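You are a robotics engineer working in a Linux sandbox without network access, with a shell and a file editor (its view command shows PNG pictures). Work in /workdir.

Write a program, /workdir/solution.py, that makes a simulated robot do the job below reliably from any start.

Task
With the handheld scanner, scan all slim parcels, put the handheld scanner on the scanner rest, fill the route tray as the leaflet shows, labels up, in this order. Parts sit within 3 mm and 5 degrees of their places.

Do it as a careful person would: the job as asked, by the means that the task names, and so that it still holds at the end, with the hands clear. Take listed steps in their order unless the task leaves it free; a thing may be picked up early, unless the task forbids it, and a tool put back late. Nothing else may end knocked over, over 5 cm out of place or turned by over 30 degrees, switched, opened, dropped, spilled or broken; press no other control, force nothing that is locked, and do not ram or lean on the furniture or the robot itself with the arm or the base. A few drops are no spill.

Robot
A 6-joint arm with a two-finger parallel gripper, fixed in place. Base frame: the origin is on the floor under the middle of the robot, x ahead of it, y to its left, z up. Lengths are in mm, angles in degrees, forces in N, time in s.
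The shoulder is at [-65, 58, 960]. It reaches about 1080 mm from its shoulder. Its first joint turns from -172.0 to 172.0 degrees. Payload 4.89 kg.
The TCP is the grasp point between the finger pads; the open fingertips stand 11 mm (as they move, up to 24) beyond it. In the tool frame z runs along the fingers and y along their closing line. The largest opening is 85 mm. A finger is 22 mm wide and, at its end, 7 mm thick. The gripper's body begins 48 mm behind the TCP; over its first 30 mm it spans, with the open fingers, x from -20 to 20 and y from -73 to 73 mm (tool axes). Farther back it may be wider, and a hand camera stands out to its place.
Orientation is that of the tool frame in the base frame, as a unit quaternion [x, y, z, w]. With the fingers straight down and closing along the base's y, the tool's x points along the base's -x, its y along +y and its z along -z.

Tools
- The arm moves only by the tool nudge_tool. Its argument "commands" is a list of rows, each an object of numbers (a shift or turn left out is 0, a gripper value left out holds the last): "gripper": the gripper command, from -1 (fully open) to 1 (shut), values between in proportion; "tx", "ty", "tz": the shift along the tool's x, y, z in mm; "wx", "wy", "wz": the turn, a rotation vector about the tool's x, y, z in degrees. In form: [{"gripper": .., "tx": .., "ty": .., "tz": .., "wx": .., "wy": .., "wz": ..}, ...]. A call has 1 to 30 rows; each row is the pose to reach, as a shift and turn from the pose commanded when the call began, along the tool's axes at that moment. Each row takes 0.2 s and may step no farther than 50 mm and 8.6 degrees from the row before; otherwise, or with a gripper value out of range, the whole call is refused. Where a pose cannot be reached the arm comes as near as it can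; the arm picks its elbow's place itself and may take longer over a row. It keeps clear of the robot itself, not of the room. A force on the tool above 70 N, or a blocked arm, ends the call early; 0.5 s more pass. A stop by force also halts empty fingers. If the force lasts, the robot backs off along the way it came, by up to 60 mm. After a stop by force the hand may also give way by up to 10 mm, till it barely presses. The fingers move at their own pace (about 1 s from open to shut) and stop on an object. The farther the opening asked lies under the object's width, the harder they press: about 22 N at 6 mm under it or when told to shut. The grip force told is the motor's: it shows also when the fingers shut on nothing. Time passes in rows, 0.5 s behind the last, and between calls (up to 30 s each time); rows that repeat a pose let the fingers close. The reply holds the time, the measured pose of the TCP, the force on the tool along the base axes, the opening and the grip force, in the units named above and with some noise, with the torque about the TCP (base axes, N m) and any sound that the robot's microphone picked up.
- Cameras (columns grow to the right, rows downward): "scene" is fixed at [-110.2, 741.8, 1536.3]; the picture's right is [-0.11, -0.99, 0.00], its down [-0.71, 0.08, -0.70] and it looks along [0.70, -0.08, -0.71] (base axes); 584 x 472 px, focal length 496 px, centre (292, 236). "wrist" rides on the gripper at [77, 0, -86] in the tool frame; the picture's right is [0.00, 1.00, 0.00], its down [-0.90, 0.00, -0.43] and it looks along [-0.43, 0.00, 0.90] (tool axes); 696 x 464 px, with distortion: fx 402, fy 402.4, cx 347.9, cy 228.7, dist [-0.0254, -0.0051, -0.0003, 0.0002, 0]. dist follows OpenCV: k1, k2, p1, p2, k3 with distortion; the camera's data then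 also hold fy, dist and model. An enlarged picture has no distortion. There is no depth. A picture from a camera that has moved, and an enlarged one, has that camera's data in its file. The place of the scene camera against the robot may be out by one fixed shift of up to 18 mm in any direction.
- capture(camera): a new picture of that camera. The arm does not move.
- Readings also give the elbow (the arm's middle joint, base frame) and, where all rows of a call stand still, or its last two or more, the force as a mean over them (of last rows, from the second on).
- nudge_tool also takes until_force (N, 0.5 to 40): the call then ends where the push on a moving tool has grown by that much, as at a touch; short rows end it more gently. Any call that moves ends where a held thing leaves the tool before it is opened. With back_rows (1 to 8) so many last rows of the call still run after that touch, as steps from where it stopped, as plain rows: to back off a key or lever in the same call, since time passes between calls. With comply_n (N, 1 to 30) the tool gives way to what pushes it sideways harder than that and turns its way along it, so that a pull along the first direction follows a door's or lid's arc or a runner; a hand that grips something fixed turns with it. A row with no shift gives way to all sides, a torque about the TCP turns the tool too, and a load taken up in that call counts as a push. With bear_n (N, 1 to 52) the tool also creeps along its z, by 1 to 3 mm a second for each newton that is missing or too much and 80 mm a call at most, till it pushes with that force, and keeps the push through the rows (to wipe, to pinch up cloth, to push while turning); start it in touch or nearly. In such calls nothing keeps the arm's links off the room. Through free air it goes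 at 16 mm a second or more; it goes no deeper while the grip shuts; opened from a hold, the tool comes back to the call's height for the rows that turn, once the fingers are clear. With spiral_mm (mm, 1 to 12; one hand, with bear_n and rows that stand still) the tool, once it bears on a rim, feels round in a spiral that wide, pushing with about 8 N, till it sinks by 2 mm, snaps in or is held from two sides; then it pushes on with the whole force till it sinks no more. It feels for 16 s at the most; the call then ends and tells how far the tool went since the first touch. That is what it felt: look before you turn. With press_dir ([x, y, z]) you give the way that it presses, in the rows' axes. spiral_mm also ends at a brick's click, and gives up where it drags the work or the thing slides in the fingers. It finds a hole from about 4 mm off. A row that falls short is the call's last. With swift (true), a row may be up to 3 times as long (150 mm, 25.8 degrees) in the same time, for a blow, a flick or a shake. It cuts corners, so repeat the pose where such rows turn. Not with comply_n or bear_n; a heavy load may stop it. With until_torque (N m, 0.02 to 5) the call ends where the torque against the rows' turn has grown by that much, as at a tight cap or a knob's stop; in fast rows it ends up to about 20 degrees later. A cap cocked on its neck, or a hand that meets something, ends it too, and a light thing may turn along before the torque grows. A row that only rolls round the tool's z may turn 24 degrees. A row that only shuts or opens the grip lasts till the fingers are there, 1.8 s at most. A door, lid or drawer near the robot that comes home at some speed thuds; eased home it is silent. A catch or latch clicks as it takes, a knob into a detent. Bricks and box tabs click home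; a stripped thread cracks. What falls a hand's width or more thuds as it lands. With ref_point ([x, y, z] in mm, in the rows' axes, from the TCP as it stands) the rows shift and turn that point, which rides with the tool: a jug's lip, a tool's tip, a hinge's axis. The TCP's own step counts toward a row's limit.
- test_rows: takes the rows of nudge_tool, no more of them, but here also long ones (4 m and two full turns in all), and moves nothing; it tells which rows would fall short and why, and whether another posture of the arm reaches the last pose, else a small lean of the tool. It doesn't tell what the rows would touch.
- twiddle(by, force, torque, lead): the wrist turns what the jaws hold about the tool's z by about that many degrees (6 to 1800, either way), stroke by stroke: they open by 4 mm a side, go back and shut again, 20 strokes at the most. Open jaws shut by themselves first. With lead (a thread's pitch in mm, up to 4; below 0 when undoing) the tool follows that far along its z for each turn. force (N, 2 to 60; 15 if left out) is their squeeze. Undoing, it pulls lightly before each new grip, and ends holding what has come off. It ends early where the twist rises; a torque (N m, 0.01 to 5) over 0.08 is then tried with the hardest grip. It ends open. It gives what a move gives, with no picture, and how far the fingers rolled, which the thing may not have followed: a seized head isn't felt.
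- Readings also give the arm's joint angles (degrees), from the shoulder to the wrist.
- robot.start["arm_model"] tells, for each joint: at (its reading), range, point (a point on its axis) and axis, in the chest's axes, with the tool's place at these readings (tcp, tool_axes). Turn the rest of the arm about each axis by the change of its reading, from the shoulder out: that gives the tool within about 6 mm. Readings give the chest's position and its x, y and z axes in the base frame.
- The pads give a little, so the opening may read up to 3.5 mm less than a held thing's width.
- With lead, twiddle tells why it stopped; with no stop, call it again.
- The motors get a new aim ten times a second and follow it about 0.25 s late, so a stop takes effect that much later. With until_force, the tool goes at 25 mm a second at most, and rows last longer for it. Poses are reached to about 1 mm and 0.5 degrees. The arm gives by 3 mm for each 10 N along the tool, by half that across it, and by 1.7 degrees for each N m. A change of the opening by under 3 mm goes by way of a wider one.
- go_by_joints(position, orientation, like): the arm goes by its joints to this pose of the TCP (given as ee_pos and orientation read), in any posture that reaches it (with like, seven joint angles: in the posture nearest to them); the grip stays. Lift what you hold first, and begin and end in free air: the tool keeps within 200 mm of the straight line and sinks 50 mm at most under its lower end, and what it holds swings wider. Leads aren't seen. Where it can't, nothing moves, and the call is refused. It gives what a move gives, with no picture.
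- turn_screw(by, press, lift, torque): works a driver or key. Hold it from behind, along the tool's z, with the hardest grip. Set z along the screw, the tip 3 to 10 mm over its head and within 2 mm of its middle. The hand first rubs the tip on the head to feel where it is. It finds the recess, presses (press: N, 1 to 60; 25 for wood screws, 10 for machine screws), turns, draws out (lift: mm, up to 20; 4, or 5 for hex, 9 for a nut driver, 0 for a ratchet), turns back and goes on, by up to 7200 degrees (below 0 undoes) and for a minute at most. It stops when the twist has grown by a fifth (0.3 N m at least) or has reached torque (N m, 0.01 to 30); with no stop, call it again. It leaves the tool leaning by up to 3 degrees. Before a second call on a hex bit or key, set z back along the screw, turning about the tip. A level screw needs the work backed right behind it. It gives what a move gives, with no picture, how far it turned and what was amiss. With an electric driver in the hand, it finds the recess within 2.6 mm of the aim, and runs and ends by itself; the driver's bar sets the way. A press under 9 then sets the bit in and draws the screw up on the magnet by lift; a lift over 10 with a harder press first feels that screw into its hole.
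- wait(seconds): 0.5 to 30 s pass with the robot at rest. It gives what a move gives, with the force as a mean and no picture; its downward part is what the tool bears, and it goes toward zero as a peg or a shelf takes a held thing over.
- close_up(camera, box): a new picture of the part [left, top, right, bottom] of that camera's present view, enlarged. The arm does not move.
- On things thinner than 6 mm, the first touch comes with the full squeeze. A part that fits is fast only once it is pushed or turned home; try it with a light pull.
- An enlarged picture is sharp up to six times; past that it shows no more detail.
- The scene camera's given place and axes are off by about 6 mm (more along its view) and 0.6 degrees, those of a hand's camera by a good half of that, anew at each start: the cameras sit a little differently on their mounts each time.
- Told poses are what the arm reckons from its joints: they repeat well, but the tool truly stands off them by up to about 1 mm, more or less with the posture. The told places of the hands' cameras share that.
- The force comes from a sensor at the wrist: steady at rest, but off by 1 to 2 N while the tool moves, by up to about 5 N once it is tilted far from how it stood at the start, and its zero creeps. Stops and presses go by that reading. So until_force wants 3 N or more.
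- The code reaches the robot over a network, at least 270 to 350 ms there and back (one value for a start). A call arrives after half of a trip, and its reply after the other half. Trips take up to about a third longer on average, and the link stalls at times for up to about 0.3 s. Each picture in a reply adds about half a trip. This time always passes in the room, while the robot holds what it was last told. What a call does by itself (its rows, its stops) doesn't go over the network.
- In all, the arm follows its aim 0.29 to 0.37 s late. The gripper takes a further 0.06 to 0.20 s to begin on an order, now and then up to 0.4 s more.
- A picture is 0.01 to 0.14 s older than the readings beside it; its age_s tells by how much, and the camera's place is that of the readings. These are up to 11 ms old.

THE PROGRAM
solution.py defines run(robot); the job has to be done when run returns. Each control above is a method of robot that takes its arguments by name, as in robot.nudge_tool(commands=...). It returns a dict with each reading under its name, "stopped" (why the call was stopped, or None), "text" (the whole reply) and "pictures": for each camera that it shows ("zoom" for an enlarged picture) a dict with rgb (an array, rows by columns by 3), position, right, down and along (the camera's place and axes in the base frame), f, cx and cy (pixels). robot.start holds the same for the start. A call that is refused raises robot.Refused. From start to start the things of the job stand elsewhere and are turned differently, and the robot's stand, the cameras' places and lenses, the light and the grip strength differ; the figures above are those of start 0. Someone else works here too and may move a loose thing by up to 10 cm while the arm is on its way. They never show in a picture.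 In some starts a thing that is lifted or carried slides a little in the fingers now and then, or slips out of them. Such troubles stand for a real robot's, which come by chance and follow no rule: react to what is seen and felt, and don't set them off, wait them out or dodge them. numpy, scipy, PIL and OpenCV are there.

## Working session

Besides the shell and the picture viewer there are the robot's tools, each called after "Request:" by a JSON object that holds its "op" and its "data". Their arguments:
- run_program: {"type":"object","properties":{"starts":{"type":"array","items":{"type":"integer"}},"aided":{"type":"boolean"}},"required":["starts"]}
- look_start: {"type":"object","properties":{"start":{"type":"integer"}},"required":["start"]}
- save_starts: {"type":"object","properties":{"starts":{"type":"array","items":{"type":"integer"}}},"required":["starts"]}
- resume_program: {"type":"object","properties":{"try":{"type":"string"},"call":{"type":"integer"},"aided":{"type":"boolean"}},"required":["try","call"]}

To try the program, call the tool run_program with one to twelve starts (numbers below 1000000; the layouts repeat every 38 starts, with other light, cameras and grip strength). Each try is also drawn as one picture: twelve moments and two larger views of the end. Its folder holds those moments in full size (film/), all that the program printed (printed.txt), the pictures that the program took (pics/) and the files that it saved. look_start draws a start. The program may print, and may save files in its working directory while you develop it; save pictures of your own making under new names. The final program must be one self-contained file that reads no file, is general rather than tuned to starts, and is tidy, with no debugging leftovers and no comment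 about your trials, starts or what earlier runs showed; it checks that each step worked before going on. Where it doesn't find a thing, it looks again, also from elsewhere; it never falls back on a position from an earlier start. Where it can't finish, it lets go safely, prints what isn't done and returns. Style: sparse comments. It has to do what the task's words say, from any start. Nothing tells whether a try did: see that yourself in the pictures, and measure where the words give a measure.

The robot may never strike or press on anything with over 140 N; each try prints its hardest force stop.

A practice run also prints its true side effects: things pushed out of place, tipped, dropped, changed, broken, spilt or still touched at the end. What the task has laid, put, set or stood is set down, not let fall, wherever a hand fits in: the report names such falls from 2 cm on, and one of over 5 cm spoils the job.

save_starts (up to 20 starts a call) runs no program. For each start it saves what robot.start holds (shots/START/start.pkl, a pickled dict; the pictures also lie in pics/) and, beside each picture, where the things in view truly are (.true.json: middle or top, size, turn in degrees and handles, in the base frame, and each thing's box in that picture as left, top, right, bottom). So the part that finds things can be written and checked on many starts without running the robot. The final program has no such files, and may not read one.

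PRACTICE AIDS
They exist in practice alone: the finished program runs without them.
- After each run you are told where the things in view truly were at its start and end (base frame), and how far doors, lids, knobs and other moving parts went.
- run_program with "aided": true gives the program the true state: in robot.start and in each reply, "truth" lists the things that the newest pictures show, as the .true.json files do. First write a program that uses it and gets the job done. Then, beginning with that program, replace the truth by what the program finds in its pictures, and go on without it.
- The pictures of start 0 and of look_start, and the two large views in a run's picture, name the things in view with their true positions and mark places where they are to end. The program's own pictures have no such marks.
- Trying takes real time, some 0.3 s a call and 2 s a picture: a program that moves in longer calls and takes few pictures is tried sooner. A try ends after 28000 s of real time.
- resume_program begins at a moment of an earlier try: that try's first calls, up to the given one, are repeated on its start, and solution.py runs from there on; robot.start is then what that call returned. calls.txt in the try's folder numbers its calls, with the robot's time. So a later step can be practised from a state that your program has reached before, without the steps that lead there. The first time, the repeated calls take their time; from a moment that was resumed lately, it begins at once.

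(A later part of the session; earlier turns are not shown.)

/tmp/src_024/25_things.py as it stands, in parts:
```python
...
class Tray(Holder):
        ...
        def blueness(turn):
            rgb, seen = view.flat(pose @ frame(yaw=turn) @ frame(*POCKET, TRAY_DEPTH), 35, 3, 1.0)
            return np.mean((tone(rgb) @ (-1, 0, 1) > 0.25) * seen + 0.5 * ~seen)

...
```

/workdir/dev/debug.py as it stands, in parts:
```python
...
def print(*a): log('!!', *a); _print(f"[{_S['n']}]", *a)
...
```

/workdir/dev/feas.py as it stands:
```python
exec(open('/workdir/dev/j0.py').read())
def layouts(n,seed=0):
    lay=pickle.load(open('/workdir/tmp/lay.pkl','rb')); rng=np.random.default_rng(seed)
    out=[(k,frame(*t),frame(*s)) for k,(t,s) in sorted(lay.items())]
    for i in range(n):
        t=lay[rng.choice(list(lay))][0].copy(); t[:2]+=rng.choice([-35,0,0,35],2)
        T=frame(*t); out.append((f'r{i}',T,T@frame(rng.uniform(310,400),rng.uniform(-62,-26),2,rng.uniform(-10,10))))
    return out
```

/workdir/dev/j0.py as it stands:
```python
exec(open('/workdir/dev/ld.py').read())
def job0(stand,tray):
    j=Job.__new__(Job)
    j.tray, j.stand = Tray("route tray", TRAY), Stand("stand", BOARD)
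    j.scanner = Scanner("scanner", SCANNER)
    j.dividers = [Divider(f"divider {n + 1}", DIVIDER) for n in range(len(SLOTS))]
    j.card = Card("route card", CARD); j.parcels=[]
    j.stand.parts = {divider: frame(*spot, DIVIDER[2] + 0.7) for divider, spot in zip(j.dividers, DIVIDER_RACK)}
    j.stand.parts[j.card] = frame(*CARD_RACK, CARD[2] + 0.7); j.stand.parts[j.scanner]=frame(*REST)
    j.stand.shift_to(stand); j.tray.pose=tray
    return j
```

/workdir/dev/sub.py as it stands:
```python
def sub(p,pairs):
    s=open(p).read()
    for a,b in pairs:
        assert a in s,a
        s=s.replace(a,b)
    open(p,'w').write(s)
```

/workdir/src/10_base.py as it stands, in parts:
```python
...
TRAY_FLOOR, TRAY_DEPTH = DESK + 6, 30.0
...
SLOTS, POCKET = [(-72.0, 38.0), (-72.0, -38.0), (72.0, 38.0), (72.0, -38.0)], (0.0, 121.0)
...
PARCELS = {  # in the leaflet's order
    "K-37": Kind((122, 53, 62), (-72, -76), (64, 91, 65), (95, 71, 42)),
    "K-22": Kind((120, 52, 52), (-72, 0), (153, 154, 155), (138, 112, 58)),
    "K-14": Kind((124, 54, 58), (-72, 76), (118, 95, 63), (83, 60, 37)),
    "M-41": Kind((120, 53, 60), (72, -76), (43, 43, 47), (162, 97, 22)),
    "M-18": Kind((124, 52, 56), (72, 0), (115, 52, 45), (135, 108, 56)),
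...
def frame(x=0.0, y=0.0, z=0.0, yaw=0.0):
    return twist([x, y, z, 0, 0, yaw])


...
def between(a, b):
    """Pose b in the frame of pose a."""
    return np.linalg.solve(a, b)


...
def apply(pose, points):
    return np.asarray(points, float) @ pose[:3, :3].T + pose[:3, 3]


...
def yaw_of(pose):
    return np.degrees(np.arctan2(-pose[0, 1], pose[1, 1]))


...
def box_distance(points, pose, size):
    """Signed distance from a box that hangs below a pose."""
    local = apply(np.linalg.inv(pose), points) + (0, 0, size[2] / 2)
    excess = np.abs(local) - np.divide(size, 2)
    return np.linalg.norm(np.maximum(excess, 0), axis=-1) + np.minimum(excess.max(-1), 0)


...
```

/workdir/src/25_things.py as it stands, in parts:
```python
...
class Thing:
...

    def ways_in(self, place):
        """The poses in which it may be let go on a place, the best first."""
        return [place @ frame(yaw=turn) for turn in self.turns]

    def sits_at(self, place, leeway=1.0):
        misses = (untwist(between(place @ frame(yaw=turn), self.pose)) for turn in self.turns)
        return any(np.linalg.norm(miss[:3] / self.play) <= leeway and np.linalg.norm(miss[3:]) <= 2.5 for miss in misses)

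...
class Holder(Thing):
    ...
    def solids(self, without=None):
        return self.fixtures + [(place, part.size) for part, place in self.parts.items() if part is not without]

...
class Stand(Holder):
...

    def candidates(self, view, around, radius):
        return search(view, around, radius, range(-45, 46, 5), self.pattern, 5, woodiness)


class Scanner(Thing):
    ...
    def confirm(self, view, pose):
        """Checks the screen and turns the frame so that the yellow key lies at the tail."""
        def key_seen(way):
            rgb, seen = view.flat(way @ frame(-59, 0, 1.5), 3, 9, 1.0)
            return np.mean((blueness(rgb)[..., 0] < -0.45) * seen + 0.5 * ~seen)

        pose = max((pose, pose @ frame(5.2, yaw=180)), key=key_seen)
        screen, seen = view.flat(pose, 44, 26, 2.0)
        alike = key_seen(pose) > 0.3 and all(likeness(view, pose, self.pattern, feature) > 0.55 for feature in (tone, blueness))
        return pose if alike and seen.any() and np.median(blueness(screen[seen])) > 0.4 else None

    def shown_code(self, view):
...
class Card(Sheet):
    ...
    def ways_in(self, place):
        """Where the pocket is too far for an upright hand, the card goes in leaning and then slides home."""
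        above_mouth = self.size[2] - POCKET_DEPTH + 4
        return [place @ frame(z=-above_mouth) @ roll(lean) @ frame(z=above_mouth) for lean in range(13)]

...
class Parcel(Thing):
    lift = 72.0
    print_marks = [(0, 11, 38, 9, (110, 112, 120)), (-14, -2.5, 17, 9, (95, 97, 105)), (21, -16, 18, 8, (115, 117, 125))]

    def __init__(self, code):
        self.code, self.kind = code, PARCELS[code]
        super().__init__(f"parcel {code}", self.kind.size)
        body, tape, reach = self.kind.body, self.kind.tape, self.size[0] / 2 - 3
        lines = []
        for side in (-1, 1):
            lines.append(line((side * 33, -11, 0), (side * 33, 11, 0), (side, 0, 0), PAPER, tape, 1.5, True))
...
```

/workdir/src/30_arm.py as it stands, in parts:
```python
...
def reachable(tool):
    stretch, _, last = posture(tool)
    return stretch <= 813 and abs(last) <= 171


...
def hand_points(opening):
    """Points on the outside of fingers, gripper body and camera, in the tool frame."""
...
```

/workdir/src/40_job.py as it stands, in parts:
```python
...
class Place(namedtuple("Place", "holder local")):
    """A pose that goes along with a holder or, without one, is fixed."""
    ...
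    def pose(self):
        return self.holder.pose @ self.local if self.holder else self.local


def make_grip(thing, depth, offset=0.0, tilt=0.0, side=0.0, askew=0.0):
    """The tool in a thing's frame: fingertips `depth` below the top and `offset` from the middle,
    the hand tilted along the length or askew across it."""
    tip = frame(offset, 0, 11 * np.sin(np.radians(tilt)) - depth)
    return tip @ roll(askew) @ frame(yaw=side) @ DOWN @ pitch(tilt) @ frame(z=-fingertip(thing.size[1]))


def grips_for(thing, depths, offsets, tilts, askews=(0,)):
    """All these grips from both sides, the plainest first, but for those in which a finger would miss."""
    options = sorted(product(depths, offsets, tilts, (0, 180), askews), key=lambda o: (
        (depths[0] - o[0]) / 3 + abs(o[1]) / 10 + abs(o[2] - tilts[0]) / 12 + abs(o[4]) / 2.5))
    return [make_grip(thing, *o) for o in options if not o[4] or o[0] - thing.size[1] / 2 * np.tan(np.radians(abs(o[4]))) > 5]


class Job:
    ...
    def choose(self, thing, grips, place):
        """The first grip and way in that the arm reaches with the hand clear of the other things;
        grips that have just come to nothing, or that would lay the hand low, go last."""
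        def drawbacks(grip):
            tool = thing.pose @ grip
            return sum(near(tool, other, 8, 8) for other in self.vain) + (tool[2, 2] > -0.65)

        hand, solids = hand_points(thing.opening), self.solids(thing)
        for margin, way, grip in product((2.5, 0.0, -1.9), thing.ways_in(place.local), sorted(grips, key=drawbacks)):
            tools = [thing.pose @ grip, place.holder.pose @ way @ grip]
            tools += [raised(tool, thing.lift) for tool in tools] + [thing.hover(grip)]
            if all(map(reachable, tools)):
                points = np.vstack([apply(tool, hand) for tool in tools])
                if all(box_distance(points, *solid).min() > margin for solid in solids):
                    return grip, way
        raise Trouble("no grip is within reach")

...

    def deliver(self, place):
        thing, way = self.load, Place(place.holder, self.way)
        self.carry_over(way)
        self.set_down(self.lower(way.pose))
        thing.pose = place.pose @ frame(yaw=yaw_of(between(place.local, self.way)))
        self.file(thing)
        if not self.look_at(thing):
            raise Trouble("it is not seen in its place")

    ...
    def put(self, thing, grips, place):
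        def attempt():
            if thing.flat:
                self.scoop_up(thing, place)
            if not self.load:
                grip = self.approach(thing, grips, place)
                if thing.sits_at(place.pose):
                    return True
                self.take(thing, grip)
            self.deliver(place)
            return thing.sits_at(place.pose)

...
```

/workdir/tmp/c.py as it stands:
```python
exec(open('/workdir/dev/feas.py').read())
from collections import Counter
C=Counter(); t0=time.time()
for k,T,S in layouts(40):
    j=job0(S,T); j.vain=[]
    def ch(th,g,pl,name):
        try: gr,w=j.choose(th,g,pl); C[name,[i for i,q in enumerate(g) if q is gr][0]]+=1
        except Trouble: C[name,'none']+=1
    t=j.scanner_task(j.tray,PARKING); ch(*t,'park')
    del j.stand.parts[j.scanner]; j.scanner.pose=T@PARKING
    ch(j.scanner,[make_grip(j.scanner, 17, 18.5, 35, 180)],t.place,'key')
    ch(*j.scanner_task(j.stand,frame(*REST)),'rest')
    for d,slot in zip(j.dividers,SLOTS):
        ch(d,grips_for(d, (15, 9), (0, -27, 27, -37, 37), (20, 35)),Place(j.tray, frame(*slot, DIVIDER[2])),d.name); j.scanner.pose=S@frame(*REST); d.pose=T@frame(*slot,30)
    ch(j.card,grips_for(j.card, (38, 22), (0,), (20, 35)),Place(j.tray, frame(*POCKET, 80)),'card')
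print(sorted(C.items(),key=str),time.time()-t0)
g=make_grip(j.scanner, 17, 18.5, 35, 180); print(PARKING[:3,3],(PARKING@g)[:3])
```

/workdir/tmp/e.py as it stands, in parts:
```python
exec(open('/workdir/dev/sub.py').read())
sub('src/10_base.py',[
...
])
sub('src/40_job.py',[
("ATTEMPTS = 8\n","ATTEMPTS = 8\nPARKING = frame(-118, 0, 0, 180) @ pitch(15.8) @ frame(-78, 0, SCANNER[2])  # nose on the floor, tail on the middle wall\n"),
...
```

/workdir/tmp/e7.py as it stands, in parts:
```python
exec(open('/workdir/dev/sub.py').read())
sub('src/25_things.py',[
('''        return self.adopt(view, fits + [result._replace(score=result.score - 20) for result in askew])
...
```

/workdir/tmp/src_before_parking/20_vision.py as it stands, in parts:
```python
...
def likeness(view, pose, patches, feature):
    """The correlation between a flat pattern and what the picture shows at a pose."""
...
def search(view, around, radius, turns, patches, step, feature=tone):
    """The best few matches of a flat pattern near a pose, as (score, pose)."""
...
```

```bash
cd /workdir && python3 - <<'EOF'
exec(open('dev/sub.py').read())
sub('src/25_things.py',[('''        alike = key_seen(pose) > 0.3 and all(likeness(view, pose, self.pattern, feature) > 0.55 for feature in (tone, blueness))
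        return pose if alike and seen.any() and np.median(blueness(screen[seen])) > 0.4 else None
''','''        alike = likeness(view, pose, self.pattern, tone) > 0.6 and likeness(view, pose, self.pattern, blueness) > 0.3
        return pose if alike and key_seen(pose) > 0.3 and seen.any() and np.median(blueness(screen[seen])) > 0.25 else None
'''),
('''    lift = 72.0
''','''    lift, turns = 72.0, (0,)
'''),
('''    def candidates(self, view, around, radius):
        return search(view, around, radius, range(-88, 89, 8), self.pattern, 4)
''','''    def ways_in(self, place):
        """Where the grip does not let it in with its print upright, it goes in end for end and is turned afterwards."""
        return [place, place @ frame(yaw=180)]

    def candidates(self, view, around, radius):
        return search(view, around, radius, range(-88, 89, 8), self.pattern, 4)
''')])
EOF
./build.sh dev; cat > tmp/c3.py <<'EOF'
exec(open('/workdir/dev/feas.py').read())
from collections import Counter
C=Counter()
for k,T,S in layouts(20):
    j=job0(S,T); j.vain=[]
    for d,slot in zip(j.dividers,SLOTS): d.pose=T@frame(*slot,30)
    j.card.pose=T@frame(*POCKET,80)
    for code in PARCELS:
        p=Parcel(code); place=Place(j.tray,frame(*p.kind.cell,p.size[2])); p.pose=place.pose@frame(yaw=180)
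        depth = min(24, p.size[2] - TRAY_DEPTH - 4)
        g=grips_for(p, (depth, depth - 4), (0, -12, 12, -24, 24), (0, 12, 24, 35), (0, -4, 4, -8, 8, -12, 12))
        try: gr,w=j.choose(p,g,place); C[code,[i for i,q in enumerate(g) if q is gr][0],round(abs(yaw_of(w)))]+=1
        except Trouble: C[code,'none']+=1
        p.pose=place.pose; j.parcels.append(p)
print(sorted(C.items(),key=str))
EOF
python3 tmp/c3.py
```

```text
1434 solution.py
[(('K-14', 0, 0), 38), (('K-14', 44, 180), 1), (('K-22', 11, 180), 25), (('K-22', 136, 0), 1), (('K-22', 138, 0), 1), (('K-22', 20, 0), 4), (('K-22', 8, 0), 8), (('K-37', 0, 0), 39), (('M-05', 10, 180), 1), (('M-05', 2, 0), 38), (('M-18', 8, 0), 39), (('M-41', 0, 0), 39)]
```

```bash
cd /workdir && cat > tmp/c4.py <<'EOF'
exec(open('/workdir/dev/feas.py').read())
for k,T,S in layouts(0)[:4]:
    j=job0(S,T); j.vain=[]
    for d,slot in zip(j.dividers,SLOTS): d.pose=T@frame(*slot,30)
    j.card.pose=T@frame(*POCKET,80)
    q=Parcel('K-37'); q.pose=T@frame(*q.kind.cell,62); j.parcels.append(q)
    p=Parcel('K-22'); place=Place(j.tray,frame(*p.kind.cell,p.size[2])); p.pose=place.pose@frame(yaw=180)
    for depth,tilt in product((18,14,12),(0,12)):
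        g=make_grip(p,depth,0,tilt); h=hand_points(p.opening)
        print(k,depth,tilt,[round(min(box_distance(apply(t,h),*s).min() for s in j.solids(p)),2) for t in (p.pose@g,place.pose@g)],reachable(p.pose@g),reachable(place.pose@g),end=' | ')
    print()
EOF
python3 tmp/c4.py; grep -h "choose: parcel K-22" runs/042_start*/log.txt
```

```text
0 18 0 [np.float64(0.25), np.float64(0.25)] True True | 0 18 12 [np.float64(0.25), np.float64(0.25)] True True | 0 14 0 [np.float64(2.5), np.float64(2.5)] True True | 0 14 12 [np.float64(2.5), np.float64(2.5)] True True | 0 12 0 [np.float64(2.79), np.float64(2.79)] True True | 0 12 12 [np.float64(2.85), np.float64(2.85)] True True | 
1 18 0 [np.float64(0.25), np.float64(0.25)] True True | 1 18 12 [np.float64(0.25), np.float64(0.25)] True True | 1 14 0 [np.float64(2.5), np.float64(2.5)] True True | 1 14 12 [np.float64(2.5), np.float64(2.5)] True True | 1 12 0 [np.float64(2.79), np.float64(2.79)] True True | 1 12 12 [np.float64(2.85), np.float64(2.85)] True True | 
2 18 0 [np.float64(0.25), np.float64(0.25)] True True | 2 18 12 [np.float64(0.25), np.float64(0.25)] True True | 2 14 0 [np.float64(2.5), np.float64(2.5)] True True | 2 14 12 [np.float64(2.5), np.float64(2.5)] True True | 2 12 0 [np.float64(2.79), np.float64(2.79)] True True | 2 12 12 [np.float64(2.85), np.float64(2.85)] True True | 
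3 18 0 [np.float64(0.25), np.float64(0.25)] True True | 3 18 12 [np.float64(0.25), np.float64(0.25)] True True | 3 14 0 [np.float64(2.5), np.float64(2.5)] True True | 3 14 12 [np.float64(2.5), np.float64(2.5)] True True | 3 12 0 [np.float64(2.79), np.float64(2.79)] True True | 3 12 12 [np.float64(2.85), np.float64(2.85)] True True | 
  [347 t=669] choose: parcel K-22 grip [11.9   1.19  9.26] z [-0.57 -0.06 -0.82] x -0.8 place [-72.   0.  52.   0.   0.   0.]
  [390 t=763] choose: parcel K-22 grip [11.9  -1.19  9.26] z [-0.57  0.06 -0.82] x -0.8 place [-72.   0.  52.   0.   0. 180.]
  [380 t=754] choose: parcel K-22 grip [-0.    0.    6.75] z [ 0.  0. -1.] x -1.0 place [-72.   0.  52.   0.   0.   0.]
  [384 t=747] choose: parcel K-22 grip [11.9  -1.19  9.26] z [-0.57  0.06 -0.82] x -0.8 place [-72.   0.  52.   0.   0. 180.]
  [360 t=685] choose: parcel K-22 grip [-0.    1.45  2.7 ] z [ 0.   -0.07 -1.  ] x -1.0 place [-72.   0.  52.   0.   0.   0.]
  [362 t=730] choose: parcel K-22 grip [-0.    0.    6.75] z [ 0.  0. -1.] x -1.0 place [-72.   0.  52.   0.   0.   0.]
  [370 t=734] choose: parcel K-22 grip [ 8.44 -1.32  9.38] z [-0.41  0.06 -0.91] x -0.9 place [-72.   0.  52.   0.   0. 180.]
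  [385 t=766] choose: parcel K-22 grip [ 8.44 -1.32  9.38] z [-0.41  0.06 -0.91] x -0.9 place [-72.   0.  52.   0.   0. 180.]
  [349 t=653] choose: parcel K-22 grip [8.44 1.32 9.38] z [-0.41 -0.06 -0.91] x -0.9 place [-72.   0.  52.   0.   0.   0.]
```

```bash
cd /workdir && python3 tmp/c.py | head -1 && python3 - <<'EOF'
exec(open('dev/sub.py').read())
sub('src/40_job.py',[('product((2.5, 0.0, -1.9)','product((2.0, 0.0, -1.9)'),
('''    def deliver(self, place):
''','''    def seat(self, place):
        """The pose of a place, turned the way round that was chosen for it."""
        return place.pose @ frame(yaw=yaw_of(between(place.local, self.way)))

    def deliver(self, place):
'''),
('''        thing.pose = place.pose @ frame(yaw=yaw_of(between(place.local, self.way)))
''','''        thing.pose = self.seat(place)
'''),
('''                if thing.sits_at(place.pose):
                    return True''','''                if thing.sits_at(place.pose) or thing.sits_at(self.seat(place)):
                    return True''')])
EOF
./build.sh dev; python3 tmp/c.py | head -1; python3 tmp/c3.py
```

```text
[(('card', 'none'), 1), (('card', 0), 39), (('card', 1), 17), (('card', 3), 2), (('divider 1', 29), 59), (('divider 2', 0), 59), (('divider 3', 0), 57), (('divider 3', 1), 2), (('divider 4', 17), 59), (('key', 0), 59), (('park', 0), 57), (('park', 3), 2), (('rest', 0), 57), (('rest', 3), 2)] 6.605327844619751
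1438 solution.py
[(('card', 'none'), 1), (('card', 0), 39), (('card', 1), 17), (('card', 3), 2), (('divider 1', 29), 59), (('divider 2', 0), 59), (('divider 3', 0), 57), (('divider 3', 1), 2), (('divider 4', 17), 59), (('key', 0), 59), (('park', 0), 57), (('park', 3), 2), (('rest', 0), 57), (('rest', 3), 2)] 6.201616287231445
[(('K-14', 0, 0), 38), (('K-14', 10, 180), 1), (('K-22', 8, 0), 39), (('K-37', 0, 0), 39), (('M-05', 0, 0), 38), (('M-05', 82, 180), 1), (('M-18', 8, 0), 39), (('M-41', 0, 0), 39)]
```

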